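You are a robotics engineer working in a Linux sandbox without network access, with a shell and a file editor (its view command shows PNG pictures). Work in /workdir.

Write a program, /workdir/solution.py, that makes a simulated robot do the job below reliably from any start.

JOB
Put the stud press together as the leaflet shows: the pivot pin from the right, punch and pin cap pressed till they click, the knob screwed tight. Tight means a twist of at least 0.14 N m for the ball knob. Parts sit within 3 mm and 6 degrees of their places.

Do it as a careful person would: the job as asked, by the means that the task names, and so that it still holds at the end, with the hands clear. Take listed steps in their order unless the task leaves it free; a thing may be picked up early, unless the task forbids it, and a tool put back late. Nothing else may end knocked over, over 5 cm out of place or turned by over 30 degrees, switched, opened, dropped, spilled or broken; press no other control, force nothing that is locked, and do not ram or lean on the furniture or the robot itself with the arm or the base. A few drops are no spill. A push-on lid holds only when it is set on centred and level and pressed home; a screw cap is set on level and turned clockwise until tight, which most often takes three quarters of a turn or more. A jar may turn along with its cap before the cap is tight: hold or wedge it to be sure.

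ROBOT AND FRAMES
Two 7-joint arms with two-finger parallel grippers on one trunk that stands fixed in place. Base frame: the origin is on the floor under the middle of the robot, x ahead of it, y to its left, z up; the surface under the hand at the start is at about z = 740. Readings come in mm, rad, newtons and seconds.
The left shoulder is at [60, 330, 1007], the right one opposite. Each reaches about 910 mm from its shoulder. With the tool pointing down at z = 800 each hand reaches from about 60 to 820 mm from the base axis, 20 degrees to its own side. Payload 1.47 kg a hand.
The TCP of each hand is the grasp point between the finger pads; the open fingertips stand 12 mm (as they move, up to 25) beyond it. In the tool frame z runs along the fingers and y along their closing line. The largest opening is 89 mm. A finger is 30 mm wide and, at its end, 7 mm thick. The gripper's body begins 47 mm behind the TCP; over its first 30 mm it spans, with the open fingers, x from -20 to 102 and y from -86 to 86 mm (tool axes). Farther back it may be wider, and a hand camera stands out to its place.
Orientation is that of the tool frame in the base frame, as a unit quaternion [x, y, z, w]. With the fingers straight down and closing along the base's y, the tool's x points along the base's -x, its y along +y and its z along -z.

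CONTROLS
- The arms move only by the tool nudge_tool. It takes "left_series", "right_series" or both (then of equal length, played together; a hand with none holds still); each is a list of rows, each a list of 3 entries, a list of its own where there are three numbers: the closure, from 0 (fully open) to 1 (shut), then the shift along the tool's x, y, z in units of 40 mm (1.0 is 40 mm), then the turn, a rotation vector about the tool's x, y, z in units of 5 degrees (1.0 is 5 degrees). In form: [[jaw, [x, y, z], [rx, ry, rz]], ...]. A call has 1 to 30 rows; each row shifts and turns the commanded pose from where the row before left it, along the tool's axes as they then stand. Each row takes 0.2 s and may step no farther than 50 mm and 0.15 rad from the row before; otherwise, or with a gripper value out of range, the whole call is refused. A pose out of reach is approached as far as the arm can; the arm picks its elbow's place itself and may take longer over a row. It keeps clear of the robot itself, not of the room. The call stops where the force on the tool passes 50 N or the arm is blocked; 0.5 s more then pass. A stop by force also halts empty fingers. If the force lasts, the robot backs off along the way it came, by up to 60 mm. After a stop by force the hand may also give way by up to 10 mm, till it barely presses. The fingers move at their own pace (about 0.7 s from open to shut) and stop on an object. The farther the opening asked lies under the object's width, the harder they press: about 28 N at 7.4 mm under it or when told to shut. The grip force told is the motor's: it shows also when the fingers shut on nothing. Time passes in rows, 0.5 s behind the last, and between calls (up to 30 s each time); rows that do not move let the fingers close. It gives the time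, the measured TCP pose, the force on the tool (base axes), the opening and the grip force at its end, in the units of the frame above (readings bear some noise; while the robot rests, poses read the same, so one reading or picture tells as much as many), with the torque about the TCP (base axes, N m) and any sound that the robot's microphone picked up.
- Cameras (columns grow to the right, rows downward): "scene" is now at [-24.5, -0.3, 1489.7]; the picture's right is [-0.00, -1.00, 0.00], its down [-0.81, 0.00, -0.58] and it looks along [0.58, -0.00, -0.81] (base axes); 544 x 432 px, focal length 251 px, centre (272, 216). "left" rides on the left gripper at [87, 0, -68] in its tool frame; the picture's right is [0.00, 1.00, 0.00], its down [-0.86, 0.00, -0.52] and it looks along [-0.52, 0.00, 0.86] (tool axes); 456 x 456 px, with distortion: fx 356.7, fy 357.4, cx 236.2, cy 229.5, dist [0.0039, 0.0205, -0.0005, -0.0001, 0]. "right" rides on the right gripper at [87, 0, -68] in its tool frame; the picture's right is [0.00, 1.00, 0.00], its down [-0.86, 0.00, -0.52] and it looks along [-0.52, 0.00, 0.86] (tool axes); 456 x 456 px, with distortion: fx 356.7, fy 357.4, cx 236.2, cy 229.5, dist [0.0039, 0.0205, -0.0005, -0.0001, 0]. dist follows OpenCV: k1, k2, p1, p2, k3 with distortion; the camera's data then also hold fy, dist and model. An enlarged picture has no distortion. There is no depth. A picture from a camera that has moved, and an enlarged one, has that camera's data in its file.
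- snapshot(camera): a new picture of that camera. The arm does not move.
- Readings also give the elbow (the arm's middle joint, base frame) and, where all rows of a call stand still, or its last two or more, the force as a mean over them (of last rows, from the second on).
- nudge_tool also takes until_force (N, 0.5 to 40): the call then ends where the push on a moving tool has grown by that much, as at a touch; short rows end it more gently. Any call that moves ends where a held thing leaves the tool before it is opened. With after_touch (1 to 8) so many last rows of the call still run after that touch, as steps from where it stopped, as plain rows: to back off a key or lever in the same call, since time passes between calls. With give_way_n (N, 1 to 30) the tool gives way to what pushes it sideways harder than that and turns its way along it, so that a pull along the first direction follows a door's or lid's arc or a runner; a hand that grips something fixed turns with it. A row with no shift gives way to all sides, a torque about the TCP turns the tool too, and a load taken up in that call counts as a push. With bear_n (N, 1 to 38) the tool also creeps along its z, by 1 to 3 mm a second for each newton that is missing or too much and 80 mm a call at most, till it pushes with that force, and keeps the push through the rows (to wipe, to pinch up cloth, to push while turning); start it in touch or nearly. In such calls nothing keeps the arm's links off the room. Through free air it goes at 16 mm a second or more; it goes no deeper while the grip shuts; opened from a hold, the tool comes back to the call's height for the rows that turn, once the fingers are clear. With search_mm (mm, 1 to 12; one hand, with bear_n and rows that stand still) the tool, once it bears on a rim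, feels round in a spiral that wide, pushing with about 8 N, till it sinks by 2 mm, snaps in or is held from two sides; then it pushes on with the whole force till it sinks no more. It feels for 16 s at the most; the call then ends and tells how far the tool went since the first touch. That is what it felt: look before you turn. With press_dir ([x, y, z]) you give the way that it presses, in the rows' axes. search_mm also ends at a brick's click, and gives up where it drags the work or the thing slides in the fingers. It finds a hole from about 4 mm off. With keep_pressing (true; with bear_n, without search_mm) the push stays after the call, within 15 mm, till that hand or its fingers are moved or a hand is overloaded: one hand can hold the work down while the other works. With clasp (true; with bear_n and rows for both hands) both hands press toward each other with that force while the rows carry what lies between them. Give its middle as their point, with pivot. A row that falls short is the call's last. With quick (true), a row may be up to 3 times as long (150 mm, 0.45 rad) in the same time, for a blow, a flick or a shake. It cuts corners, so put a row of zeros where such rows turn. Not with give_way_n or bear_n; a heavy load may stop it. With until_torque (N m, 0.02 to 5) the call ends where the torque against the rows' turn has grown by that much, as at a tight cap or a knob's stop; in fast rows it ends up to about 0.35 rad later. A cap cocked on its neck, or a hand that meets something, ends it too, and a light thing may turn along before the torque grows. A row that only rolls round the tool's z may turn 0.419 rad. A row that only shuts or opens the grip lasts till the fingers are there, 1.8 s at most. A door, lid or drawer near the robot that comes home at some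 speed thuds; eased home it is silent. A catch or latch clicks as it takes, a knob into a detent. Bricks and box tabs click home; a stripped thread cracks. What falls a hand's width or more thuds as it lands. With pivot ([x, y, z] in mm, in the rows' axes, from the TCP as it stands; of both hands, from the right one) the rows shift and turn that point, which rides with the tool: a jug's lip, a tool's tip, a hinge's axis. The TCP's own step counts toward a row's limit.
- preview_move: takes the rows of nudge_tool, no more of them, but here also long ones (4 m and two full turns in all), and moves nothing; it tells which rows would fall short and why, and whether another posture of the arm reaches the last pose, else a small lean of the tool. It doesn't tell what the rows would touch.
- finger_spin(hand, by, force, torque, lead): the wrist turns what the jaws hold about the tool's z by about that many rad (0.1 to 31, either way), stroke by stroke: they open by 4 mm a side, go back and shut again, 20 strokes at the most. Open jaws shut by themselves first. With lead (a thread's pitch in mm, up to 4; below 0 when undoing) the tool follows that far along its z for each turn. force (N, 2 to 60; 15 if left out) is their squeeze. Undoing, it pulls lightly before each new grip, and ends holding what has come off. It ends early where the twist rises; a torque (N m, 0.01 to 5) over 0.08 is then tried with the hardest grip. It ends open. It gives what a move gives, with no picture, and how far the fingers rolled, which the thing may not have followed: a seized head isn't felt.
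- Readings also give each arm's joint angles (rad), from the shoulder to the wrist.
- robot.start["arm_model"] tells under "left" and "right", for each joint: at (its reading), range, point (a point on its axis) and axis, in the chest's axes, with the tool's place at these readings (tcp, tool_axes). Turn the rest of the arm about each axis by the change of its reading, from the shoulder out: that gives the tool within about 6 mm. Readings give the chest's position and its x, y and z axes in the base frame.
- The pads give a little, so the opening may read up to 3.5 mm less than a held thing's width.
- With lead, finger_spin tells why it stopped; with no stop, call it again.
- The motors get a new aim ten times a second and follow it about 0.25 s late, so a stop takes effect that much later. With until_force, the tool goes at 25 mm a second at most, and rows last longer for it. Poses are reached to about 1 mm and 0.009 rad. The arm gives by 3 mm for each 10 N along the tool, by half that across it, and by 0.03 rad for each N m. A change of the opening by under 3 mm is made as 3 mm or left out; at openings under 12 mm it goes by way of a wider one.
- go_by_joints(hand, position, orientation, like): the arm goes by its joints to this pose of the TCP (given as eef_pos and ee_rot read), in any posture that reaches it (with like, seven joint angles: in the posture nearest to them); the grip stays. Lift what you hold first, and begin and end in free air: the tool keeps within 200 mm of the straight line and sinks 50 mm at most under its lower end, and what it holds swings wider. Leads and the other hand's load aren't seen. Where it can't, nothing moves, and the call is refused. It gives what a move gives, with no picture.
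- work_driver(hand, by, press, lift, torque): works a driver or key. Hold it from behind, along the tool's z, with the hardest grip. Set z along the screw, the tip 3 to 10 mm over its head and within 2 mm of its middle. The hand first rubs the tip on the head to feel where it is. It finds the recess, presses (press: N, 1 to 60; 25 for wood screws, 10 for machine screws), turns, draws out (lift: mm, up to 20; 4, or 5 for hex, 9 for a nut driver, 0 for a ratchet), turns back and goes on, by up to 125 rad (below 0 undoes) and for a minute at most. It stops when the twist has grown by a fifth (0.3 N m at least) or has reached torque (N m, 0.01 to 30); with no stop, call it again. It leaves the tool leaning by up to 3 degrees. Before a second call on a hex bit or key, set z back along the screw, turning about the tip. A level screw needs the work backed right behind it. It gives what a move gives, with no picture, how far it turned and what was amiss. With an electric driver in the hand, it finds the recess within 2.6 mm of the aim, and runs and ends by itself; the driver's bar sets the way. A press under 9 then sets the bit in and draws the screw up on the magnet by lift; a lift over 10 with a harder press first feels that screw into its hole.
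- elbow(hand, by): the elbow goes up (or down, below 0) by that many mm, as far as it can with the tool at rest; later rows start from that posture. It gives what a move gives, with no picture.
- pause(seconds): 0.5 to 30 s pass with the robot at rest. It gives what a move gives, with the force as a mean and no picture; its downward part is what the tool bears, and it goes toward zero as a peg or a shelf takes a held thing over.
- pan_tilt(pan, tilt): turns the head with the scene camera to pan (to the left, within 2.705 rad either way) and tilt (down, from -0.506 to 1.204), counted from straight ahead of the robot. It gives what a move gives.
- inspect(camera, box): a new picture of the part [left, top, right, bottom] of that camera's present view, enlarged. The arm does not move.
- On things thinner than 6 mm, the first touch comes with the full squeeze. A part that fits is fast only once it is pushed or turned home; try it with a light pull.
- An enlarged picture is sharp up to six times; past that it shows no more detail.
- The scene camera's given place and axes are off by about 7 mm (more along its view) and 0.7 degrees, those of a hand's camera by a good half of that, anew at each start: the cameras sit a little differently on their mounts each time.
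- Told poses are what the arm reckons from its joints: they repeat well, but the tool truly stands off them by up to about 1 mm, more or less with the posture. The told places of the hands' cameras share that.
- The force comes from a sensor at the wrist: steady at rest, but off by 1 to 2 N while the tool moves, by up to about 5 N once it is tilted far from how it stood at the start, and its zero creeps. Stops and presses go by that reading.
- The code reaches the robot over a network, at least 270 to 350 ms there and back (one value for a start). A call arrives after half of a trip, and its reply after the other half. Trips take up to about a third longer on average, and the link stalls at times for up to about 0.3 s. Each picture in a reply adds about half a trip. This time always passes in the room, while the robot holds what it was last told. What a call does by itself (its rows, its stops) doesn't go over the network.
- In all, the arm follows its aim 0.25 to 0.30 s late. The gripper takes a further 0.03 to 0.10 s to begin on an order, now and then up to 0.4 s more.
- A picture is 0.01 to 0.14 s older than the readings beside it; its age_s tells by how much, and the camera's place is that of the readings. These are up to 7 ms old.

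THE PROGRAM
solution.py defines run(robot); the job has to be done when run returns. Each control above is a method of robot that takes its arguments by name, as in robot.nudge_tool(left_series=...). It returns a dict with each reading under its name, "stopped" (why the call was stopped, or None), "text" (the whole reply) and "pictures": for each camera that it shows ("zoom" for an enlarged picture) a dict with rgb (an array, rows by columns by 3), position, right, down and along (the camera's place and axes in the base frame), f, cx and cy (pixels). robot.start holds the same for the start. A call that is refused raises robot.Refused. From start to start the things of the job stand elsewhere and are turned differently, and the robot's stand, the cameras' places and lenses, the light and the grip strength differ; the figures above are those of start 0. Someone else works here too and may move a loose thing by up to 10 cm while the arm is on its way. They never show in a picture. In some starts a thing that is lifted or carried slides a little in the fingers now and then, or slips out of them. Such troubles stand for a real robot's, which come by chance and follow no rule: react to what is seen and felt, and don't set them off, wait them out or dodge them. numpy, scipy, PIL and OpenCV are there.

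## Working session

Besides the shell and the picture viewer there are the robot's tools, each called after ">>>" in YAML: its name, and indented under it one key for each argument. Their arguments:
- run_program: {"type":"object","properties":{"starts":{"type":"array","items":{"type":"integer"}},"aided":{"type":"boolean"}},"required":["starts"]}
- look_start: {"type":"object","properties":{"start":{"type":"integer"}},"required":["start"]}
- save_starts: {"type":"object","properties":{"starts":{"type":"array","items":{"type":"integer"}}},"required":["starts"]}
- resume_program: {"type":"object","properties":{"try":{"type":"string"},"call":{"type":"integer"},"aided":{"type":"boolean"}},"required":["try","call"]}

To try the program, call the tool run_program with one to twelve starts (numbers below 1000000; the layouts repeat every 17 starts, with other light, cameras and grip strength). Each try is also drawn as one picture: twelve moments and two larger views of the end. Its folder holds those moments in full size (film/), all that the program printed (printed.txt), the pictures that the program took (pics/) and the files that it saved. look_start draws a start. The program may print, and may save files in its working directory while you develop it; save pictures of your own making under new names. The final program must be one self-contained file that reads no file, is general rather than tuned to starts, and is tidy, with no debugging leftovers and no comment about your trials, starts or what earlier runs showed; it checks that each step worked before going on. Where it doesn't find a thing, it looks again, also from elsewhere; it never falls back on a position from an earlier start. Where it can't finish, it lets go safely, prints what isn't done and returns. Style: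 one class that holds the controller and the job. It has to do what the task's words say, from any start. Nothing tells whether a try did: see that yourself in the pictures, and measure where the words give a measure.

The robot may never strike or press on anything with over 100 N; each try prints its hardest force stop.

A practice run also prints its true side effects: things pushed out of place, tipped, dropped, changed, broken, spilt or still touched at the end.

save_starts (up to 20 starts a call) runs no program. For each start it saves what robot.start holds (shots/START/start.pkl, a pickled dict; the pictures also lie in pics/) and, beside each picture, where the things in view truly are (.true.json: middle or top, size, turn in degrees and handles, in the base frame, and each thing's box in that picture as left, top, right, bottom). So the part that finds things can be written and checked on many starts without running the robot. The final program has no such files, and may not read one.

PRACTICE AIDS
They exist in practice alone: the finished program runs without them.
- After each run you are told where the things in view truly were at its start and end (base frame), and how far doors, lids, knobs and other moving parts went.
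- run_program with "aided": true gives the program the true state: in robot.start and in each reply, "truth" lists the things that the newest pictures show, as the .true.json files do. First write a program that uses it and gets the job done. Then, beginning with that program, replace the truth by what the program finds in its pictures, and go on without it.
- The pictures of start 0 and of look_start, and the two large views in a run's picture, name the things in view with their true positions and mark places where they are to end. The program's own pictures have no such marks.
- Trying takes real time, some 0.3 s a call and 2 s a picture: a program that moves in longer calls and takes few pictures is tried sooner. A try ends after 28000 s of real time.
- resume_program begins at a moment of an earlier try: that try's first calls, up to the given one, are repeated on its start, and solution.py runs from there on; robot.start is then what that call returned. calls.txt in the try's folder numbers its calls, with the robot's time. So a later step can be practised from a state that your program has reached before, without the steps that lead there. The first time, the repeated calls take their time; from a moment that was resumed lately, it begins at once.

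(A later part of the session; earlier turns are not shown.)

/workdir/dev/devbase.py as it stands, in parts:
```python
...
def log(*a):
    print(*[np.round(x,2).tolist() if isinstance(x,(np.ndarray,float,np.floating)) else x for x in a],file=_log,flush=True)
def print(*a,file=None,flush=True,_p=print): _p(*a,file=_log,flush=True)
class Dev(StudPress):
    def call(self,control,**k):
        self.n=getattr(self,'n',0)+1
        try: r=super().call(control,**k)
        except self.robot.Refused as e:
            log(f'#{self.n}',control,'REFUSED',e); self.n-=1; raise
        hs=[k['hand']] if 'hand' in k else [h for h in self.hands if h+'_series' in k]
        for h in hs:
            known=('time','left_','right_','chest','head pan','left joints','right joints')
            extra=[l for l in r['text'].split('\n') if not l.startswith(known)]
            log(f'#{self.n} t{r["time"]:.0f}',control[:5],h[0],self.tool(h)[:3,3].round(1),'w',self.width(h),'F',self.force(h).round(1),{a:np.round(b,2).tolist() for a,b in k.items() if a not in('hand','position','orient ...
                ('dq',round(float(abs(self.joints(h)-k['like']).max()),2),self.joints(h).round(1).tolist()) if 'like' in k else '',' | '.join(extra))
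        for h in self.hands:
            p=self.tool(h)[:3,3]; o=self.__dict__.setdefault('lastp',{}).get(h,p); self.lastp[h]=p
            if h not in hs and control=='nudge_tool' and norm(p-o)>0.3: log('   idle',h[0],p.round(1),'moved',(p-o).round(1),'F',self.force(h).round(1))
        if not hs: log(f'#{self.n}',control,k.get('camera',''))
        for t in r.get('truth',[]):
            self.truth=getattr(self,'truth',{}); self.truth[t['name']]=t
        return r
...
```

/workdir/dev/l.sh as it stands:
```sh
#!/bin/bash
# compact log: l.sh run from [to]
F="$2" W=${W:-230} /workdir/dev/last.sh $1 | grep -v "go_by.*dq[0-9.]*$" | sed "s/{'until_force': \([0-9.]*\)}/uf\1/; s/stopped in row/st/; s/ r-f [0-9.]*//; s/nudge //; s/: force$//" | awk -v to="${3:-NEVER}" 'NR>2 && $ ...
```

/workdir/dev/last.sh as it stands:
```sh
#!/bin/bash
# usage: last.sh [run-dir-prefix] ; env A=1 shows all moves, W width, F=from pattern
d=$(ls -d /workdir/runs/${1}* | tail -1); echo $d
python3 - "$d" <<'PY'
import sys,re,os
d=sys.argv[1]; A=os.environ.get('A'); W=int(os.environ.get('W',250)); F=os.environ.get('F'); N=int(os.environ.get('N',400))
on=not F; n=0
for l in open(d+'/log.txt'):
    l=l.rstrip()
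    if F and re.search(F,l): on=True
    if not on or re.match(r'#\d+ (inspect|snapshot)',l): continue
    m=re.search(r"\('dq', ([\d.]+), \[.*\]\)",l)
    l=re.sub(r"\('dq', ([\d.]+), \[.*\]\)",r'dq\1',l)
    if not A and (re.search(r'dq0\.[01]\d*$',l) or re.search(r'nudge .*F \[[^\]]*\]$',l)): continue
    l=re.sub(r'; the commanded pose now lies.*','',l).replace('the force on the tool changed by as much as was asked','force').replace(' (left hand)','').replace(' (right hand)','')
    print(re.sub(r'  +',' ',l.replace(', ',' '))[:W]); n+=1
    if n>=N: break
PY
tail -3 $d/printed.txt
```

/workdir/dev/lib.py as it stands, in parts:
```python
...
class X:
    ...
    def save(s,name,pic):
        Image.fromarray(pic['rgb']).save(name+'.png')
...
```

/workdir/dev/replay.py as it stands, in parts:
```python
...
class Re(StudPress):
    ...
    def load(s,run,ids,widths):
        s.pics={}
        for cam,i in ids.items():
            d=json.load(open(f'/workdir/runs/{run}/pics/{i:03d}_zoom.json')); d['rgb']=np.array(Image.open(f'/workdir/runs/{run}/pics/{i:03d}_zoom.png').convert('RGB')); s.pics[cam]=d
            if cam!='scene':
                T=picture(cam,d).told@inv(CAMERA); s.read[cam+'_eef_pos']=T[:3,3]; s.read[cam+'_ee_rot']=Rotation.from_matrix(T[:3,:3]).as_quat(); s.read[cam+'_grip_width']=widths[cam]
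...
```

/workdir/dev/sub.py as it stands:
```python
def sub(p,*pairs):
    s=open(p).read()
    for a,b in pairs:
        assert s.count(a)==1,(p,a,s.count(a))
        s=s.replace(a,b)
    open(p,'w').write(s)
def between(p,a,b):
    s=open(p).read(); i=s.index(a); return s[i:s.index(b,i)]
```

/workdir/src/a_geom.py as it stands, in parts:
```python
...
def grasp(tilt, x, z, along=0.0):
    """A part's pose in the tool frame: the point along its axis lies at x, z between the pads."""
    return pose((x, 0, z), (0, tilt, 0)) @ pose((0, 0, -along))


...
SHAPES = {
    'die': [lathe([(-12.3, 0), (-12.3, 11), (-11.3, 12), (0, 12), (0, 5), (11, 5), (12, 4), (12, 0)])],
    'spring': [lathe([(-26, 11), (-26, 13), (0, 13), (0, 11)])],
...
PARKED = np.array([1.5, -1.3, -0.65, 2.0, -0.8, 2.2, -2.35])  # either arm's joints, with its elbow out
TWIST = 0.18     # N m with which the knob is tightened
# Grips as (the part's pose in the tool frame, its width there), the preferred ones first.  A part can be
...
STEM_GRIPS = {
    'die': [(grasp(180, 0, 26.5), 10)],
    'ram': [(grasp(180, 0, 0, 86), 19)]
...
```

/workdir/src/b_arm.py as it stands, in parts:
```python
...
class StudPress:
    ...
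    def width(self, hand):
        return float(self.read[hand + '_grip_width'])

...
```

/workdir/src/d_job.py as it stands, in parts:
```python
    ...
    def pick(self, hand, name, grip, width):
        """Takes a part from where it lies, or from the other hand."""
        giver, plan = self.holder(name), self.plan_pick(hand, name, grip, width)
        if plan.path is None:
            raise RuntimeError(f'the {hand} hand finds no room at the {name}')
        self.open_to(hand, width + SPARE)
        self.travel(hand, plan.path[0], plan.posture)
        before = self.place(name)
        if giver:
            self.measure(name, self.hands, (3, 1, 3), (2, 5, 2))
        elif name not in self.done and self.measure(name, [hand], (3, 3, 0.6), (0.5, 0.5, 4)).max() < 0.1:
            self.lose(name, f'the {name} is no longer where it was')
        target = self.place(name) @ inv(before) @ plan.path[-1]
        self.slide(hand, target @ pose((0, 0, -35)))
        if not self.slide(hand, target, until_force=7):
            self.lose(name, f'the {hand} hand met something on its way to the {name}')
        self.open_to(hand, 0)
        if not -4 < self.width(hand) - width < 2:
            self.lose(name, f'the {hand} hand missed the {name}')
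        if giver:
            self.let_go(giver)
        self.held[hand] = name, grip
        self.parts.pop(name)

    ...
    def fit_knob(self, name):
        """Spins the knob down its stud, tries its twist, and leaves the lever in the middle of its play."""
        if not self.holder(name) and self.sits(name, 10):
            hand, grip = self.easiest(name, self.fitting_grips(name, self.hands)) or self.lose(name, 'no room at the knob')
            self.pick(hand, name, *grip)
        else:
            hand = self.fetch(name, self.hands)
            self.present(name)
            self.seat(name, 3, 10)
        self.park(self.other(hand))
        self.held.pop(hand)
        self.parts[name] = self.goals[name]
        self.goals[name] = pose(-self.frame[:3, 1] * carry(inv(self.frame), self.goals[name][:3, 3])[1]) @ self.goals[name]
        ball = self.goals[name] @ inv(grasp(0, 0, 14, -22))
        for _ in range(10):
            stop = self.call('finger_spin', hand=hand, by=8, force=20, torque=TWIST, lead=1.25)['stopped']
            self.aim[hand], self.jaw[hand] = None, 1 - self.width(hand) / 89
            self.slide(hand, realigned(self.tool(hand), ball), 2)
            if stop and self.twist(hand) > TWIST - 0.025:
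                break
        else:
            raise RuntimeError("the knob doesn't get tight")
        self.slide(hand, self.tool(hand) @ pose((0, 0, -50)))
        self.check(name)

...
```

```bash
cd /workdir; cat > dev/sum.sh <<'E'
#!/bin/bash
# summary of a batch
for d in /workdir/runs/$1*; do echo "== $(basename $d) $(tail -n 3 $d/printed.txt | cut -c1-200)"; grep -E "^At the|CHECKP|While|Not fitted|put together|twist|FAILED|TORQUES|crack|thud|idle|REFUSED" $d/log.txt | sed 's/CHECKPOINT \([a-z]*\) \([0-9]*\) .*MB \([0-9]*\)/\1@\2/; s/^#\([0-9]*\) .*finge.*stopped:/#\1 spin:/; s/ go_by_joints REFUSED.*/REF/; s/   idle.*moved/idle/' | cut -c1-160 | tr '\n' ';'; echo " MB $(grep CHECKP $d/log.txt | tail -1 | sed 's/.*MB//')"; done
E
chmod +x dev/sum.sh; dev/sum.sh 040
```

```text
== 040_start34 
idle [0.2, 0.3, -0.0] F [-0.1, -0.0, -0.4];die@85;idle [-0.3, 0.2, 0.4] F [0.0, 0.1, -0.0];spring@125;At the ram: the ram slipped out.;idle [0.0, 0.3, 0.1] F [0.0, 0.1, 0.1];idle [0.3, 0.3, -0.4] F [0.5, 0.0, -2.1];idle [-0.1, -0.1, 0.3] F [-0.1, 0.1, -1.6];idle [-0.1, -0.0, -0.3] F [-0.1, 0.1, 0.5];idle [-0.4, -0.3, 0.4] F [0.6, -0.0, 0.2];idle [-0.4, 0.1, 0.1] F [0.4, -0.3, 0.1];idle [0.3, -0.1, -0.1] F [0.4, -0.3, 0.1];idle [-0.3, -0.3, 0.2] F [0.2, -0.2, 0.2];At the ram: the ram doesn't go in.;idle [-0.0, -0.3, 0.0] F [-3.0, 3.2, -2.3];idle [-0.0, -0.4, -0.2] F [0.4, -0.2, 0.1];idle [-0.1, 0.3, 0.1] F [-0.0, -0.3, -0.2];ram@318;idle [0.2, -0.1, -0.2] F [0.5, -0.9, -0.7];idle [0.2, -0.2, -0.2] F [0.7, -0.2, -0.0];idle [-0.5, 0.0, -0.0] F [-0.6, -1.0, 0.9];idle [-0.3, -0.2, 0.3] F [-0.3, 0.1, 0.5];#365REF;idle [-0.2, 0.3, 0.0] F [0.7, -0.2, -0.0];idle [-0.3, -0.0, -0.9] F [0.1, -0.5, -0.5];idle [0.1, 0.3, 0.0] F [1.8, -2.7, -1.3];punch@396;idle [-0.4, 0.3, 0.3] F [-0.8,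 0.0, 0.2];idle [-0.3, -0.2, 0.1] F [-0.5, -0.3, 0.2];idle [0.0, 0.3, 0.6] F [0.4, -0.4, -1.2];idle [-0.0, -0.3, -0.0] F [0.5, -0.4, -1.2];idle [0.1, 0.0, -0.3] F [2.0, -0.1, -1.9];idle [0.3, -0.1, 0.6] F [0.7, -0.3, -1.3];idle [-0.0, -0.1, -0.4] F [-0.4, -0.3, -0.6];idle [-0.1, -0.4, -0.0] F [0.8, -0.5, -1.4];idle [0.2, 0.4, -0.4] F [0.6, -0.3, -1.1];idle [-0.0, -0.1, 0.7] F [0.4, -0.2, -1.2];idle [-0.1, -0.3, 0.1] F [3.1, -1.1, -1.5];idle [0.3, -1.6, 0.0] F [-0.2, -0.2, -0.2];idle [0.5, 0.2, 0.1] F [1.4, -1.4, -1.3];idle [-0.0, -0.3, -0.3] F [1.8, -1.6, -1.8];lever@494;idle [-0.2, -0.5, -0.0] F [0.7, -0.0, -0.1];idle [0.4, -1.5, 0.1] F [-0.4, -1.6, 0.5];idle [-0.1, 0.3, -0.0] F [-0.5, -0.9, 0.6];idle [-0.0, -0.7, -0.1] F [-0.6, -1.2, 0.5];cap@545;#590 spin: the twist at the wrist rose to the torque asked for;twist 0.22 33.6;knob@599;The stud press is put together.;idle [0.2, -0.4, -0.0] F [0.4, -0.4, 0.4];TORQUES -1 [np.float64(-0.14), np.float64(-0.21), np.float64(-0.2), np.float64(-0.21), np.float64(-0.2), np.float64(-0.21), np.float64(-0.2), np.float64(-0.18),; MB  733
== 040_start35 
idle [0.0, -0.3, 0.1] F [0.1, 0.1, 0.1];idle [0.2, 0.9, 0.1] F [0.0, -0.2, -0.2];die@84;idle [-0.2, 0.5, 0.2] F [0.3, 0.2, -0.3];At the spring: the spring is no longer where it was.;idle [-0.0, -0.3, 0.1] F [0.4, -0.0, -0.3];idle [0.2, 0.3, 0.0] F [0.2, -0.2, 0.3];idle [0.3, -0.5, 0.5] F [-0.2, 0.1, 0.3];spring@166;idle [0.7, -0.6, -1.0] F [-0.4, 0.3, 0.3];ram@236;idle [0.3, -0.3, 0.1] F [-0.6, 0.4, -0.0];idle [0.1, 0.0, -0.3] F [-1.5, -0.5, -0.8];idle [-0.1, -0.3, 0.1] F [-1.6, -0.5, -0.8];idle [0.0, -0.1, -0.5] F [-0.7, -0.2, -0.7];idle [-0.0, -0.2, 0.4] F [0.1, -0.1, -2.7];idle [0.0, 0.2, -1.7] F [-0.2, 0.6, -0.3];idle [0.2, -0.2, -0.1] F [-0.3, 0.5, -0.3];punch@304;idle [-0.2, 0.7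, 0.1] F [0.3, 0.2, -0.1];idle [-0.3, -0.6, -0.0] F [0.3, 0.2, -0.2];idle [0.1, 0.6, 0.2] F [-0.1, 0.4, 0.3];idle [-0.3, -0.2, -0.2] F [-0.5, -0.3, -2.4];idle [0.5, 0.2, 0.4] F [0.0, 0.2, -2.0];idle [0.1, -0.2, 0.3] F [-0.2, 0.2, -0.8];idle [-0.1, 0.2, -0.3] F [0.1, 0.3, -1.3];idle [-0.0, -0.1, 0.3] F [0.1, 0.4, -1.2];lever@401;At the cap: no free way for the left arm.;idle [0.0, -0.1, -0.3] F [0.3, 0.3, -0.3];#427REF;#428REF;#432REF;idle [0.4, 0.5, 0.2] F [0.6, 0.4, -0.5];idle [0.2, -1.0, -0.1] F [0.1, -0.1, -0.2];idle [-0.1, -1.1, -0.1] F [-0.1, 0.1, -0.3];cap@466;idle [-0.0, -0.3, 0.7] F [0.2, 0.5, -0.4];#505 spin: the twist at the wrist rose to the torque asked for;twist 0.23 33.3;knob@514;The stud press is put together.;idle [-0.2, -0.4, -0.0] F [0.4, 0.7, -0.1];idle [0.3, 0.4, 0.0] F [0.4, 0.9, -0.1];TORQUES 1 [np.float64(0.13), np.float64(0.19), np.float64(0.23), np.float64(0.21), np.float64(0.19), np.float64(0.19), np.float64(0.22), np.float64(0.25), np.fl; MB  669
== 040_start37 
idle [-0.4, -0.3, 0.3] F [-0.1, 0.0, 0.0];idle [0.1, 0.5, 0.1] F [0.4, 0.1, -0.3];idle [-0.4, 0.3, -0.1] F [0.2, 0.2, -0.4];die@98;idle [0.7, 0.1, -0.2] F [0.3, 0.1, 0.0];spring@133;idle [-0.3, -0.3, -0.4] F [-0.0, 0.2, -2.4];idle [0.0, 0.0, -0.9] F [0.1, 0.2, 0.3];idle [-0.2, -0.2, 0.4] F [0.0, 0.1, 0.0];ram@182;idle [0.4, -0.1, -0.1] F [1.7, 0.4, -0.9];idle [0.4, 0.2, -0.2] F [-0.2, 0.3, -0.3];idle [0.3, 1.1, 0.2] F [-0.1, 0.0, -0.3];idle [-0.3, -0.3, 0.4] F [-0.1, 0.0, -0.1];idle [-0.2, 0.9, -0.3] F [0.1, 0.1, -0.1];idle [-0.0, -0.1, -0.3] F [-0.3, -0.1, -2.4];idle [0.2, -0.5, -0.9] F [-0.7, -0.8, -1.2];idle [-0.3, 0.1, 0.1] F [0.9, -2.5, -2.4];idle [0.3, -0.1, 0.2] F [-0.0, -0.1, 0.2];punch@253;idle [-0.1, 0.5, -0.2] F [-1.0, -2.1, -0.8];idle [0.2, -0.2, -0.3] F [-0.1, 0.0, -0.4];idle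 [0.2, 0.2, -0.2] F [-0.1, -0.3, -0.5];idle [0.0, 0.3, 0.0] F [0.0, 0.5, 0.0];lever@341;idle [0.2, -0.5, 0.3] F [-0.0, -0.3, 0.2];idle [0.3, -1.3, -0.4] F [0.1, -1.0, -0.3];idle [0.1, -1.0, 0.3] F [-0.2, -0.6, -0.2];cap@390;idle [-0.4, 0.2, 0.2] F [-0.3, -0.2, -0.0];At the knob: the knob is no longer where it was.;idle [-0.2, 0.3, -0.3] F [0.1, -0.1, -0.3];idle [0.2, 0.2, 0.1] F [0.1, -0.1, 0.1];idle [-0.1, 0.3, -0.2] F [0.0, 0.2, -0.3];#485 spin: the twist at the wrist rose to the torque asked for;twist 0.21 33.2;knob@494;The stud press is put together.;idle [-0.4, -0.1, 0.3] F [-0.1, -0.1, 0.3];idle [0.3, -0.3, -0.0] F [-0.0, -0.2, -0.0];TORQUES 1 [np.float64(0.11), np.float64(0.19), np.float64(0.23), np.float64(0.23), np.float64(0.22), np.float64(0.2), np.float64(0.21), np.float64(0.2), np.floa; MB  679
== 040_start47 
idle [-0.3, -0.2, 0.4] F [0.0, 0.0, 0.2];idle [-0.2, 0.1, 0.2] F [-1.3, -0.7, -1.7];idle [-0.6, 0.5, -0.0] F [-4.0, -0.5, -0.1];At the die: the left hand missed the die.;idle [0.6, -0.6, -0.4] F [-1.9, -0.9, -1.6];idle [-0.1, -0.0, 0.5] F [-1.6, -0.9, -1.8];idle [-0.3, 0.1, -0.0] F [-2.9, -0.4, -1.0];At the die: the left hand missed the die.;idle [0.5, -0.2, -0.1] F [-1.7, -1.1, -1.5];idle [-0.3, 0.3, -0.0] F [-2.8, -0.4, -1.8];At the die: the left hand missed the die.;idle [0.4, -0.3, 0.0] F [-1.6, -0.5, -1.4];idle [-0.1, -0.2, 0.2] F [-1.4, -0.8, -1.7];At the die: the left hand missed the die.;idle [0.3, -0.1, 0.0] F [-1.4, -0.7, -1.5];At the die: the left hand missed the die.;idle [0.3, -0.1, -0.1] F [-1.5, -0.9, -1.6];idle [-0.2, -0.0, 0.4] F [-1.1, -0.7, -1.5];idle [0.2, -0.1, 0.4] F [-2.4, -0.9, -0.1];At the die: the left hand missed the die.;idle [0.0, 0.1, -0.5] F [-1.5, -0.8, -1.6];Not fitted: die, spring, ram, punch, lever, pin, cap, knob.; MB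 
== 040_start48 
idle [-0.7, 0.0, 0.1] F [-0.1, -0.0, -0.1];idle [0.0, 0.2, 0.3] F [-0.7, 0.3, 0.1];die@88;idle [0.0, 0.1, 0.5] F [-0.7, 0.4, -0.1];spring@128;idle [-0.3, 0.1, 0.4] F [-0.5, -0.1, 0.2];idle [0.2, -0.5, 0.1] F [-0.1, -0.0, -0.1];idle [0.3, 0.2, -0.0] F [-0.2, -0.1, 0.2];idle [-0.1, -0.1, -0.4] F [-0.7, 0.3, -2.4];idle [0.4, -0.4, -0.1] F [-0.5, -0.9, -2.7];idle [-0.3, -0.3, -0.4] F [-0.4, 0.2, -0.0];idle [0.0, -0.2, -0.3] F [0.1, -0.5, -2.3];idle [-0.1, -0.0, -1.1] F [-0.1, -0.1, 0.2];idle [0.0, 0.3, 0.1] F [-0.0, -0.2, 0.1];idle [-0.2, -0.7, 0.2] F [-0.3, -2.0, -1.9];idle [0.1, -0.4, -0.7] F [0.1, 0.0, 0.1];idle [-0.0, -0.1, -0.8] F [0.0, -0.4, 0.4];idle [-0.5, -0.2, 0.1] F [0.2, -0.3, -1.8];idle [-0.1, -0.1, -0.3] F [0.1, -0.6, -2.1];idle [-0.2, -0.4, -0.1] F [-0.4, -1.1, -2.0];idle [-0.1, -0.3, -1.0] F [0.1, -0.2, -0.1];At the ram: no room to lay the ram down.;idle [0.0, -0.1, 1.3] F [0.0, -0.6, 0.3];idle [-0.1, -0.0, -0.5] F [0.0, -0.2, 0.3];idle [0.5, 0.1, -0.5] F [-1.0, 0.7, -0.8];At the ram: the ram doesn't go in.;idle [0.1, 0.3, 0.1] F [-1.2, 0.9, -0.7];idle [-0.2, 0.4, -0.2] F [-1.0, 0.9, -0.9];At the ram: the ram doesn't go in.;idle [-0.1, 0.3, -0.0] F [0.1, -0.1, -2.3];idle [0.1, 0.3, 0.3] F [-1.0, 0.8, -0.7];At the ram: no room to fit the ram.;At the ram: no room to fit the ram.;At the ram: no room to fit the ram.;#448 t793 nudge l [-27.2, 98.6, 105.8] w 39.6 F [-0.1, -0.1, 0.2]   heard: thud;Not fitted: ram, punch, lever, pin, cap, knob.; MB  643
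```

```bash
cd /workdir && sed -i 's/|idle|/|/' dev/sum.sh && sed -i 's/norm(p-o)>0.3/norm(p-o)>1.2/' dev/devbase.py && sed -i "s/if not on or re.match(r'#\\\\d+ (inspect|snapshot)',l): continue/if not on or re.match(r'#\\\\d+ (inspect|snapshot)|   idle',l): continue/" dev/last.sh && grep -n "re.match" dev/last.sh; grep -h TORQUES runs/040*/log.txt | sed 's/np.float64//g; s/[()]//g'; grep -h "gripper_force" /dev/null; A=1 dev/l.sh 040_start47 " pin sll" "At the die" | grep -v go_by | cut -c1-200 | head -40
```

```text
11:    if not on or re.match(r'#\d+ (inspect|snapshot)|   idle',l): continue
TORQUES -1 [-0.14, -0.21, -0.2, -0.21, -0.2, -0.21, -0.2, -0.18, -0.12, -0.11, -0.07, -0.03, -0.03, -0.03]
TORQUES 1 [0.13, 0.19, 0.23, 0.21, 0.19, 0.19, 0.22, 0.25, 0.21, 0.42, 0.4, 0.61, 0.74, 0.63]
TORQUES 1 [0.11, 0.19, 0.23, 0.23, 0.22, 0.2, 0.21, 0.2, 0.26, 0.58, 0.65, 0.6, 0.51, 0.45]
/workdir/runs/040_start47
```

```bash
cd /workdir && A=1 dev/l.sh 040_start47 " M1 " "At the die" | grep -v go_by | cut -c1-200 | head -40
```

```text
/workdir/runs/040_start47
 M1 frame s at [-0.2 0.1 -0.0] ax [-0.0 0.0 1.0] d [-0.2 0.1 -0.0] 0.0 ev [0.45] sh [0.95] ('true' [10.0 0.0 108.0] 0)
 M2 lever sllrr at [124.7 -140.7 9.4] ax [-0.01 0.008 -1.0] d [0.0 0.0 0.0] 0.0 ev [0.51 0.14 0.0 0.49 0.57] sh ('true' [43.0 -127.0 16.0] 0)
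 M3 knob sllrr at [-151.4 154.6 -8.0] ax [-0.091 0.035 -0.995] d [0.0 0.0 0.0] 0.0 ev [0.38 0.6 0.52 -0.0 0.14] sh ('true' [-150.0 154.0 10.0] 0)
 M4 cap sllrr at [-23.6 172.7 0.4] ax [0.033 -0.018 -0.999] d [0.0 0.0 0.0] 0.0 ev [0.51 0.59 0.51 -0.0 0.0] sh ('true' [-24.0 173.0 7.0] 0)
 M5 ram sllrr at [-96.8 -143.7 9.8] ax [0.001 -0.0 1.0] d [0.0 0.0 0.0] 0.0 ev [0.28 -0.0 -0.0 0.53 0.41] sh ('true' [-97.0 -144.0 48.0] 0)
 M6 spring sllrr at [139.9 151.2 -0.1] ax [0.146 0.063 -0.987] d [0.0 0.0 0.0] 0.0 ev [0.17 0.09 0.59 0.0 -0.0] sh ('true' [136.0 150.0 13.0] 0)
#54 t113 r [-126.0 -383.0 373.8] w 35.7 F [-0.1 -0.2 -0.4]
 M7 die r at [-18.8 -194.8 41.2] ax [0.008 -0.002 -1.0] d [1.2 0.2 0.0] 0.5 ev [0.52] sh [0.86] ('true' [-20.0 -195.0 42.0] 0)
#57 t117 r [-19.7 -194.4 103.1] w 35.7 F [-0.2 -0.1 -0.4]
#58 t120 r [-19.5 -194.1 67.8] w 35.7 F [-0.3 0.4 0.1] uf7
#59 t121 r [-18.7 -194.6 68.0] w 23.6 F [-0.1 -1.0 0.4]
#60 t123 r [-19.2 -194.7 123.1] w 23.6 F [-0.3 0.1 -1.0]
#63 t137 l [-124.9 462.2 375.1] w 22.4 F [-0.1 -0.1 0.2]
 M8 die lr at [-29.1 25.8 290.2] ax [0.004 1.0 -0.007] d [0.7 -0.5 0.2] 0.6 ev [0.48 0.59] sh [0.71 0.76] ('true' [-29.0 25.0 289.0] 90)
#68 t144 l [-29.5 87.5 289.6] w 22.4 F [0.3 0.3 1.5]
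#69 t147 l [-29.9 52.1 289.8] w 22.4 F [0.2 0.1 1.4] uf7
#70 t148 l [-29.2 52.5 289.4] w 12.2 F [2.2 -0.3 1.5]
```

```bash
cd /workdir && python3 - <<'E'
from PIL import Image
i=Image.open('runs/040_start47/M08_die.jpg'); print(i.size)
M=Image.new('RGB',(1400,700)); M.paste(i.crop((90,90,370,370)).resize((700,700),Image.BICUBIC),(0,0)); M.paste(i.crop((456+90,90,456+370,370)).resize((700,700),Image.BICUBIC),(700,0)); M.save('m1.png')
E
grep -E "w 1[0-3]\.[0-9] |w [5-9]\.[0-9] " runs/040_start47/log.txt | cut -c1-80 | head; python3 -c "
import json,glob
for f in glob.glob('shots/0/pics/*scene*.true.json'):
    d=json.load(open(f)); d=d if isinstance(d,list) else d.get('things',d.get('truth'))
    for t in d: print(t['name'],t.get('size'))
" | head -12
```

```text
(912, 456)
#70 t148 nudge l [-29.2, 52.5, 289.4] w 12.2 F [2.2, -0.3, 1.5]   
#87 t190 nudge l [-28.6, 52.4, 289.7] w 12.2 F [1.8, 0.1, 1.5]   
#104 t230 nudge l [-27.8, 51.7, 289.8] w 12.2 F [1.6, -0.4, 1.4]   
#121 t270 nudge l [-28.1, 53.2, 290.1] w 12.2 F [1.0, 0.5, 1.3]   
#138 t312 nudge l [-27.8, 52.4, 289.5] w 12.2 F [1.6, -0.1, 1.4]   
#155 t354 nudge l [-28.5, 52.0, 288.5] w 12.2 F [1.5, -0.1, 1.2]   
cup die [24.0, 24.0, 24.0]
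return spring [26.0, 26.0, 26.0]
press ram [28.0, 28.0, 96.0]
press lever [24.0, 187.0, 32.0]
pivot pin [20.0, 20.0, 53.0]
stud punch [18.0, 18.0, 25.0]
pin cap [18.0, 18.0, 15.0]
ball knob [34.0, 34.0, 39.0]
press frame [110.0, 230.0, 217.0]
press board [490.0, 280.0, 51.0]
yellow t-shirt None
folded teal t-shirt [180.0, 199.0, 20.0]
```

View /workdir/m1.png

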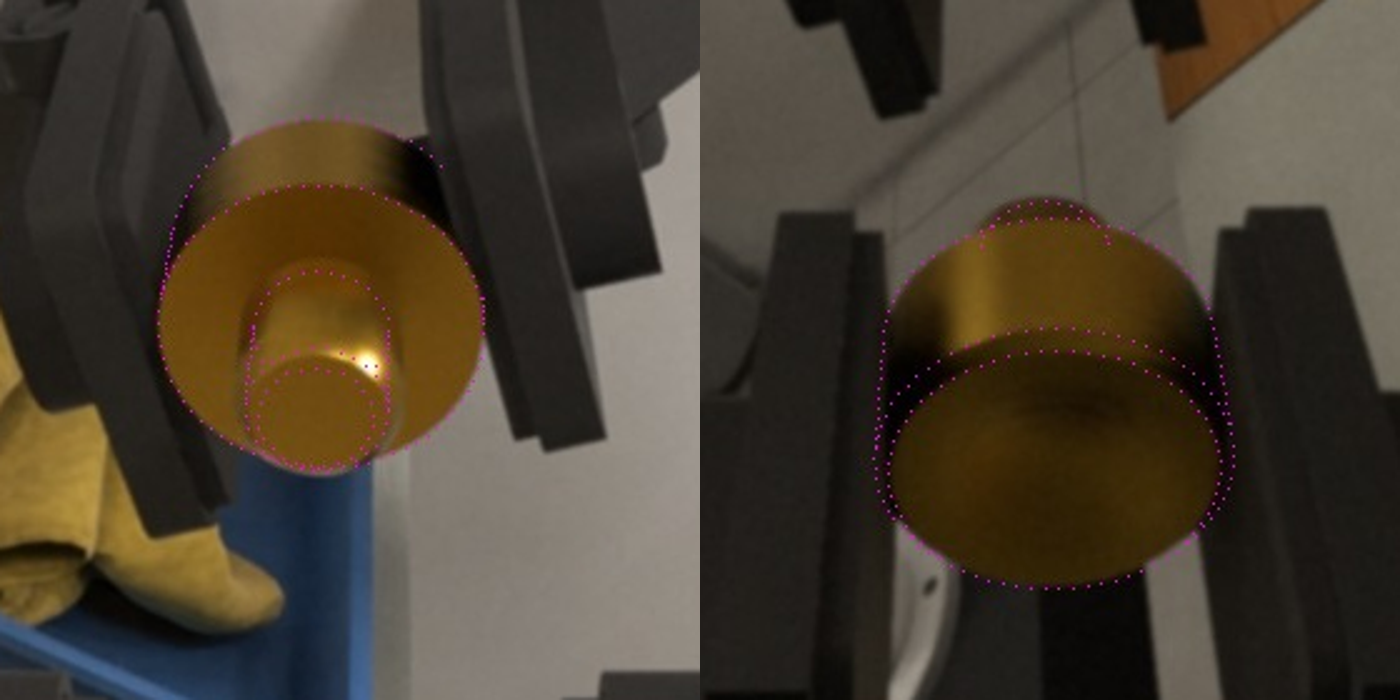

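```bash
cd /workdir && python3 - <<'E'
exec(open('dev/sub.py').read())
sub('src/a_geom.py',
("[(-12.3, 0), (-12.3, 11), (-11.3, 12), (0, 12), (0, 5), (11, 5), (12, 4), (12, 0)]","[(-12, 0), (-12, 11.3), (-11.3, 12), (0, 12), (0, 6), (10.5, 6), (12, 4.6), (12, 0)]"),
("    'die': [(grasp(180, 0, 26.5), 10)],","    'die': [(grasp(180, 0, 26.5), 12)],"),
("TWIST = 0.18 ","TWIST = 0.2  "))
sub('src/d_job.py',("-4 < self.width(hand) - width < 2:","-4 < self.width(hand) - width < 3:"),("> TWIST - 0.025","> TWIST - 0.03"))
E
dev/l.sh 040_start48 "CHECKPOINT spring" "NEVER" | cut -c1-190 | awk '/uf4 st/{n++; if(n>5 && n%6) next} {print}' | head -70
```

```text
/workdir/runs/040_start48
CHECKPOINT spring 128 405 cpu 91 MB 643
 M16 frame s at [0.0 -0.1 -0.0] ax [-0.0 0.0 1.0] d [-0.0 0.0 -0.0] 0.0 ev [0.36] sh [0.92] ('true' [10.0 0.0 108.0] 0)
 M17 ram r at [159.8 -9.7 1.0] ax [-0.001 -0.001 1.0] d [-0.5 0.2 0.0] 0.1 ev [0.29] sh [0.92] ('true' [160.0 -10.0 39.0] 0)
#143 t263 r [159.3 -15.9 74.4] w 30.7 F [-0.5 0.3 0.0] uf7
 M18 ram lr at [-28.6 9.8 219.2] ax [-0.009 -0.086 0.996] d [1.0 -1.3 1.6] 0.5 ev [0.24 0.08] sh [0.84 0.55] ('true' [-30.0 8.0 255.0] 5)
#156 t286 l [-44.0 7.2 254.6] w 31.1 F [-0.2 -0.2 0.3] uf7
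 M19 ram lr at [-28.6 -11.8 252.1] ax [-0.004 -0.059 0.998] d [1.2 2.5 -2.0] 0.5 ev [0.24 0.19] sh [0.75 0.83] ('true' [-29.0 -14.0 290.0] 4)
#172 t317 r [-28.8 -16.7 338.5] w 31.1 F [0.1 -0.2 0.2] uf7
 M20 ram lr at [-30.1 13.9 204.9] ax [-0.001 -0.176 0.984] d [-0.2 -0.7 0.5] 0.3 ev [0.38 0.16] sh [0.77 0.91] ('true' [-30.0 8.0 242.0] 10)
#189 t347 l [-45.9 7.8 239.5] w 30.7 F [0.1 -0.2 0.4] uf7
#197 t370 l [0.8 126.9 38.2] w 18.9 F [-0.2 -0.2 -2.0] uf3
#198 t373 l [0.6 126.5 26.3] w 18.9 F [-0.0 -0.2 -2.1] uf3 st 9
 M21 ram l at [17.5 157.4 12.2] ax [-0.49 -0.87 -0.051] d [-0.6 -0.4 0.0] 0.6 ev [0.27] sh [0.8] ('true' [-1.0 126.0 12.0] 93)
#206 t386 l [-0.1 126.5 26.2] w 30.7 F [0.0 -0.3 0.5] uf7
 M22 ram lr at [-29.1 -14.4 253.5] ax [0.001 -0.052 0.999] d [1.2 0.1 -0.4] 0.3 ev [0.26 0.13] sh [0.76 0.77] ('true' [-29.0 -16.0 291.0] 3)
#217 t404 r [-28.7 -19.3 339.8] w 30.3 F [0.2 -0.1 -0.0] uf7
 M23 ram lr at [-30.5 14.7 205.1] ax [-0.002 -0.18 0.984] d [-0.8 -0.4 0.3] 0.4 ev [0.36 0.16] sh [0.78 0.92] ('true' [-31.0 8.0 242.0] 10)
#233 t433 l [-46.1 7.9 240.0] w 30.7 F [-0.1 -0.1 0.5] uf7
 M24 ram lr at [-29.3 -13.7 253.3] ax [0.005 -0.056 0.998] d [0.8 0.6 -0.8] 0.3 ev [0.26 0.19] sh [0.64 0.76] ('true' [-29.0 -16.0 291.0] 4)
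#247 t460 r [-27.8 -18.6 339.4] w 30.3 F [0.3 -0.1 -0.0] uf7
At the ram: no room to lay the ram down.
#251 t467 r [-26.7 -19.2 372.5] w 18.9 F [0.1 -0.3 -2.3] uf8
#252 t470 l [-30.3 95.0 291.0] w 30.7 F [0.1 -0.4 0.2] uf12
 M25 frame s at [0.0 -0.1 -0.0] ax [-0.0 0.0 1.0] d [0.0 0.0 -0.0] 0.0 ev [0.36] sh [0.91] ('true' [10.0 0.0 108.0] 0)
 M26 spring srl at [0.1 -0.9 158.5] ax [0.008 0.001 -1.0] d [-0.0 -0.8 -0.0] 0.4 ev [0.1 -0.0 -0.0] sh [0.85 0.0 0.0] ('true' [-1.0 0.0 171.0] 0)
 M27 frame s at [0.0 -0.1 -0.0] ax [-0.0 0.0 1.0] d [-0.0 -0.1 -0.0] 0.0 ev [0.36] sh [0.9] ('true' [10.0 0.0 108.0] 0)
 M28 ram lr at [-30.3 84.7 284.6] ax [0.005 -0.994 0.107] d [-0.8 -1.3 -1.3] 6.1 ev [0.33 0.29] sh [0.73 0.71] ('true' [-30.0 47.0 288.0] 84)
#271 t504 l [-30.8 110.0 281.8] w 40.0 F [0.1 -0.3 0.3] uf7
 M29 ram srl at [-1.7 -1.2 299.7] ax [0.068 0.02 -0.997] d [0.8 -0.0 1.3] 3.7 ev [-0.06 -0.08 0.04] sh [0.33 0.17 0.52] ('true' [16.0 3.0 264.0] 158)
 M30 ram srl at [1.0 0.1 277.6] ax [-0.015 -0.001 -1.0] d [0.5 -0.4 1.8] 0.9 ev [-0.12 -0.1 0.05] sh [0.4 0.2 0.59] ('true' [30.0 8.0 256.0] 131)
#292 t543 l [0.2 -0.2 257.0] w 27.4 F [-0.5 -0.4 0.5] uf4
#293 t546 l [0.1 -0.2 244.8] w 27.4 F [-0.0 -0.2 -0.9] uf4 st 12
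#295 t549 l [0.8 -0.4 245.0] w 27.4 F [-0.3 -0.1 -1.6] uf4 st 5
#297 t552 l [-0.9 -0.5 244.7] w 27.4 F [-0.3 -0.0 -1.3] uf4 st 5
#299 t555 l [1.0 0.8 244.7] w 27.4 F [-0.0 -0.1 -1.2] uf4 st 5
#301 t558 l [-0.4 -1.7 244.7] w 27.4 F [-0.1 -0.3 -2.2] uf4 st 3
#303 t561 l [-1.1 1.0 244.6] w 27.4 F [-0.5 -0.2 -1.4] uf4 st 5
#315 t578 l [2.0 0.3 244.8] w 27.4 F [-0.4 -0.0 -1.6] uf4 st 5
#327 t595 l [0.2 -2.5 244.5] w 27.4 F [-0.1 -0.0 -1.4] uf4 st 5
#339 t612 l [-2.9 0.5 244.8] w 27.4 F [-0.2 0.1 -1.2] uf4 st 5
At the ram: the ram doesn't go in.
#343 t619 r [43.4 -198.9 222.9] w 31.1 F [-1.4 0.9 -0.7] uf12
#344 t623 l [-0.5 -3.0 311.2] w 27.4 F [-0.1 -0.1 -2.3] uf8
 M31 frame s at [0.2 -0.2 -0.0] ax [-0.0 0.0 1.0] d [0.2 -0.0 -0.0] 0.0 ev [0.37] sh [0.92] ('true' [10.0 0.0 108.0] 0)
 M32 spring srl at [0.2 -0.9 158.4] ax [0.002 -0.002 -1.0] d [0.0 -0.7 -0.1] 0.2 ev [0.11 -0.0 -0.0] sh [0.85 0.0 0.0] ('true' [-1.0 0.0 171.0] 0)
 M33 frame s at [0.2 -0.2 -0.0] ax [-0.0 0.0 1.0] d [0.0 -0.0 -0.0] 0.0 ev [0.36] sh [0.9] ('true' [10.0 0.0 108.0] 0)
 M34 ram srl at [0.6 -1.4 299.2] ax [-0.042 0.011 -0.999] d [-1.2 -1.0 3.1] 2.5 ev [-0.13 -0.07 0.12] sh [0.22 0.17 0.59] ('true' [39.0 9.0 303.0] 90)
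 M35 ram srl at [0.1 0.6 275.4] ax [0.008 -0.002 -1.0] d [0.0 0.4 -1.0] 0.5 ev [-0.13 -0.06 0.05] sh [0.22 0.17 0.61] ('true' [38.0 11.0 281.0] 88)
#369 t666 l [-2.2 0.0 253.5] w 27.4 F [-0.3 -0.4 -1.9] uf4
#378 t680 l [-1.8 0.2 244.1] w 27.4 F [-0.2 -0.1 -1.5] uf4 st 5
#390 t697 l [-2.7 2.3 244.1] w 27.4 F [-0.3 0.1 -1.4] uf4 st 4
#402 t714 l [0.4 3.0 243.9] w 27.4 F [-0.2 0.1 -1.2] uf4 st 5
#414 t732 l [0.4 -0.6 243.9] w 27.4 F [-0.4 -0.0 -1.4] uf4 st 5
At the ram: the ram doesn't go in.
#420 t741 r [42.6 -199.7 220.8] w 31.1 F [-1.0 0.8 -0.7] uf12
#421 t745 l [-0.9 -0.7 307.6] w 27.4 F [-0.0 -0.1 -2.5] uf8
 M36 frame s at [0.3 -0.2 -0.0] ax [-0.0 0.0 1.0] d [0.1 -0.1 -0.0] 0.0 ev [0.37] sh [0.91] ('true' [10.0 0.0 108.0] 0)
 M37 spring srl at [0.5 -0.9 158.4] ax [0.006 0.0 -1.0] d [0.1 -0.7 -0.1] 0.4 ev [0.13 -0.0 -0.0] sh [0.89 0.0 0.0] ('true' [-1.0 0.0 171.0] 0)
 M38 frame s at [0.3 -0.2 -0.0] ax [-0.0 0.0 1.0] d [-0.0 0.0 -0.0] 0.0 ev [0.37] sh [0.91] ('true' [10.0 0.0 108.0] 0)
At the ram: no room to fit the ram.
#431 t762 r [-174.2 -381.0 419.4] w 31.1 F [-0.0 -0.0 -0.3] uf12
 M39 frame s at [0.3 -0.2 -0.0] ax [-0.0 0.0 1.0] d [-0.0 -0.0 -0.0] 0.0 ev [0.37] sh [0.91] ('true' [10.0 0.0 108.0] 0)
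 M40 spring srl at [0.4 -1.0 158.4] ax [0.005 0.003 -1.0] d [0.0 -0.8 -0.1] 0.4 ev [0.13 -0.0 -0.0] sh [0.89 0.0 0.0] ('true' [-1.0 0.0 171.0] 0)
 M41 frame s at [0.3 -0.2 -0.0] ax [-0.0 0.0 1.0] d [0.0 -0.0 -0.0] 0.0 ev [0.37] sh [0.91] ('true' [10.0 0.0 108.0] 0)
At the ram: no room to fit the ram.
#437 t770 r [-173.9 -380.7 464.2] w 31.1 F [-0.1 -0.1 -0.2] uf12
 M42 frame s at [0.3 -0.2 -0.0] ax [-0.0 0.0 1.0] d [0.0 0.0 -0.0] 0.0 ev [0.37] sh [0.9] ('true' [10.0 0.0 108.0] 0)
 M43 spring srl at [0.4 -0.9 158.4] ax [0.006 0.0 -1.0] d [0.0 -0.7 -0.1] 0.4 ev [0.12 -0.0 -0.0] sh [0.89 0.0 0.0] ('true' [-1.0 0.0 171.0] 0)
 M44 frame s at [0.3 -0.2 -0.0] ax [-0.0 0.0 1.0] d [0.0 -0.0 -0.0] 0.0 ev [0.37] sh [0.91] ('true' [10.0 0.0 108.0] 0)
```

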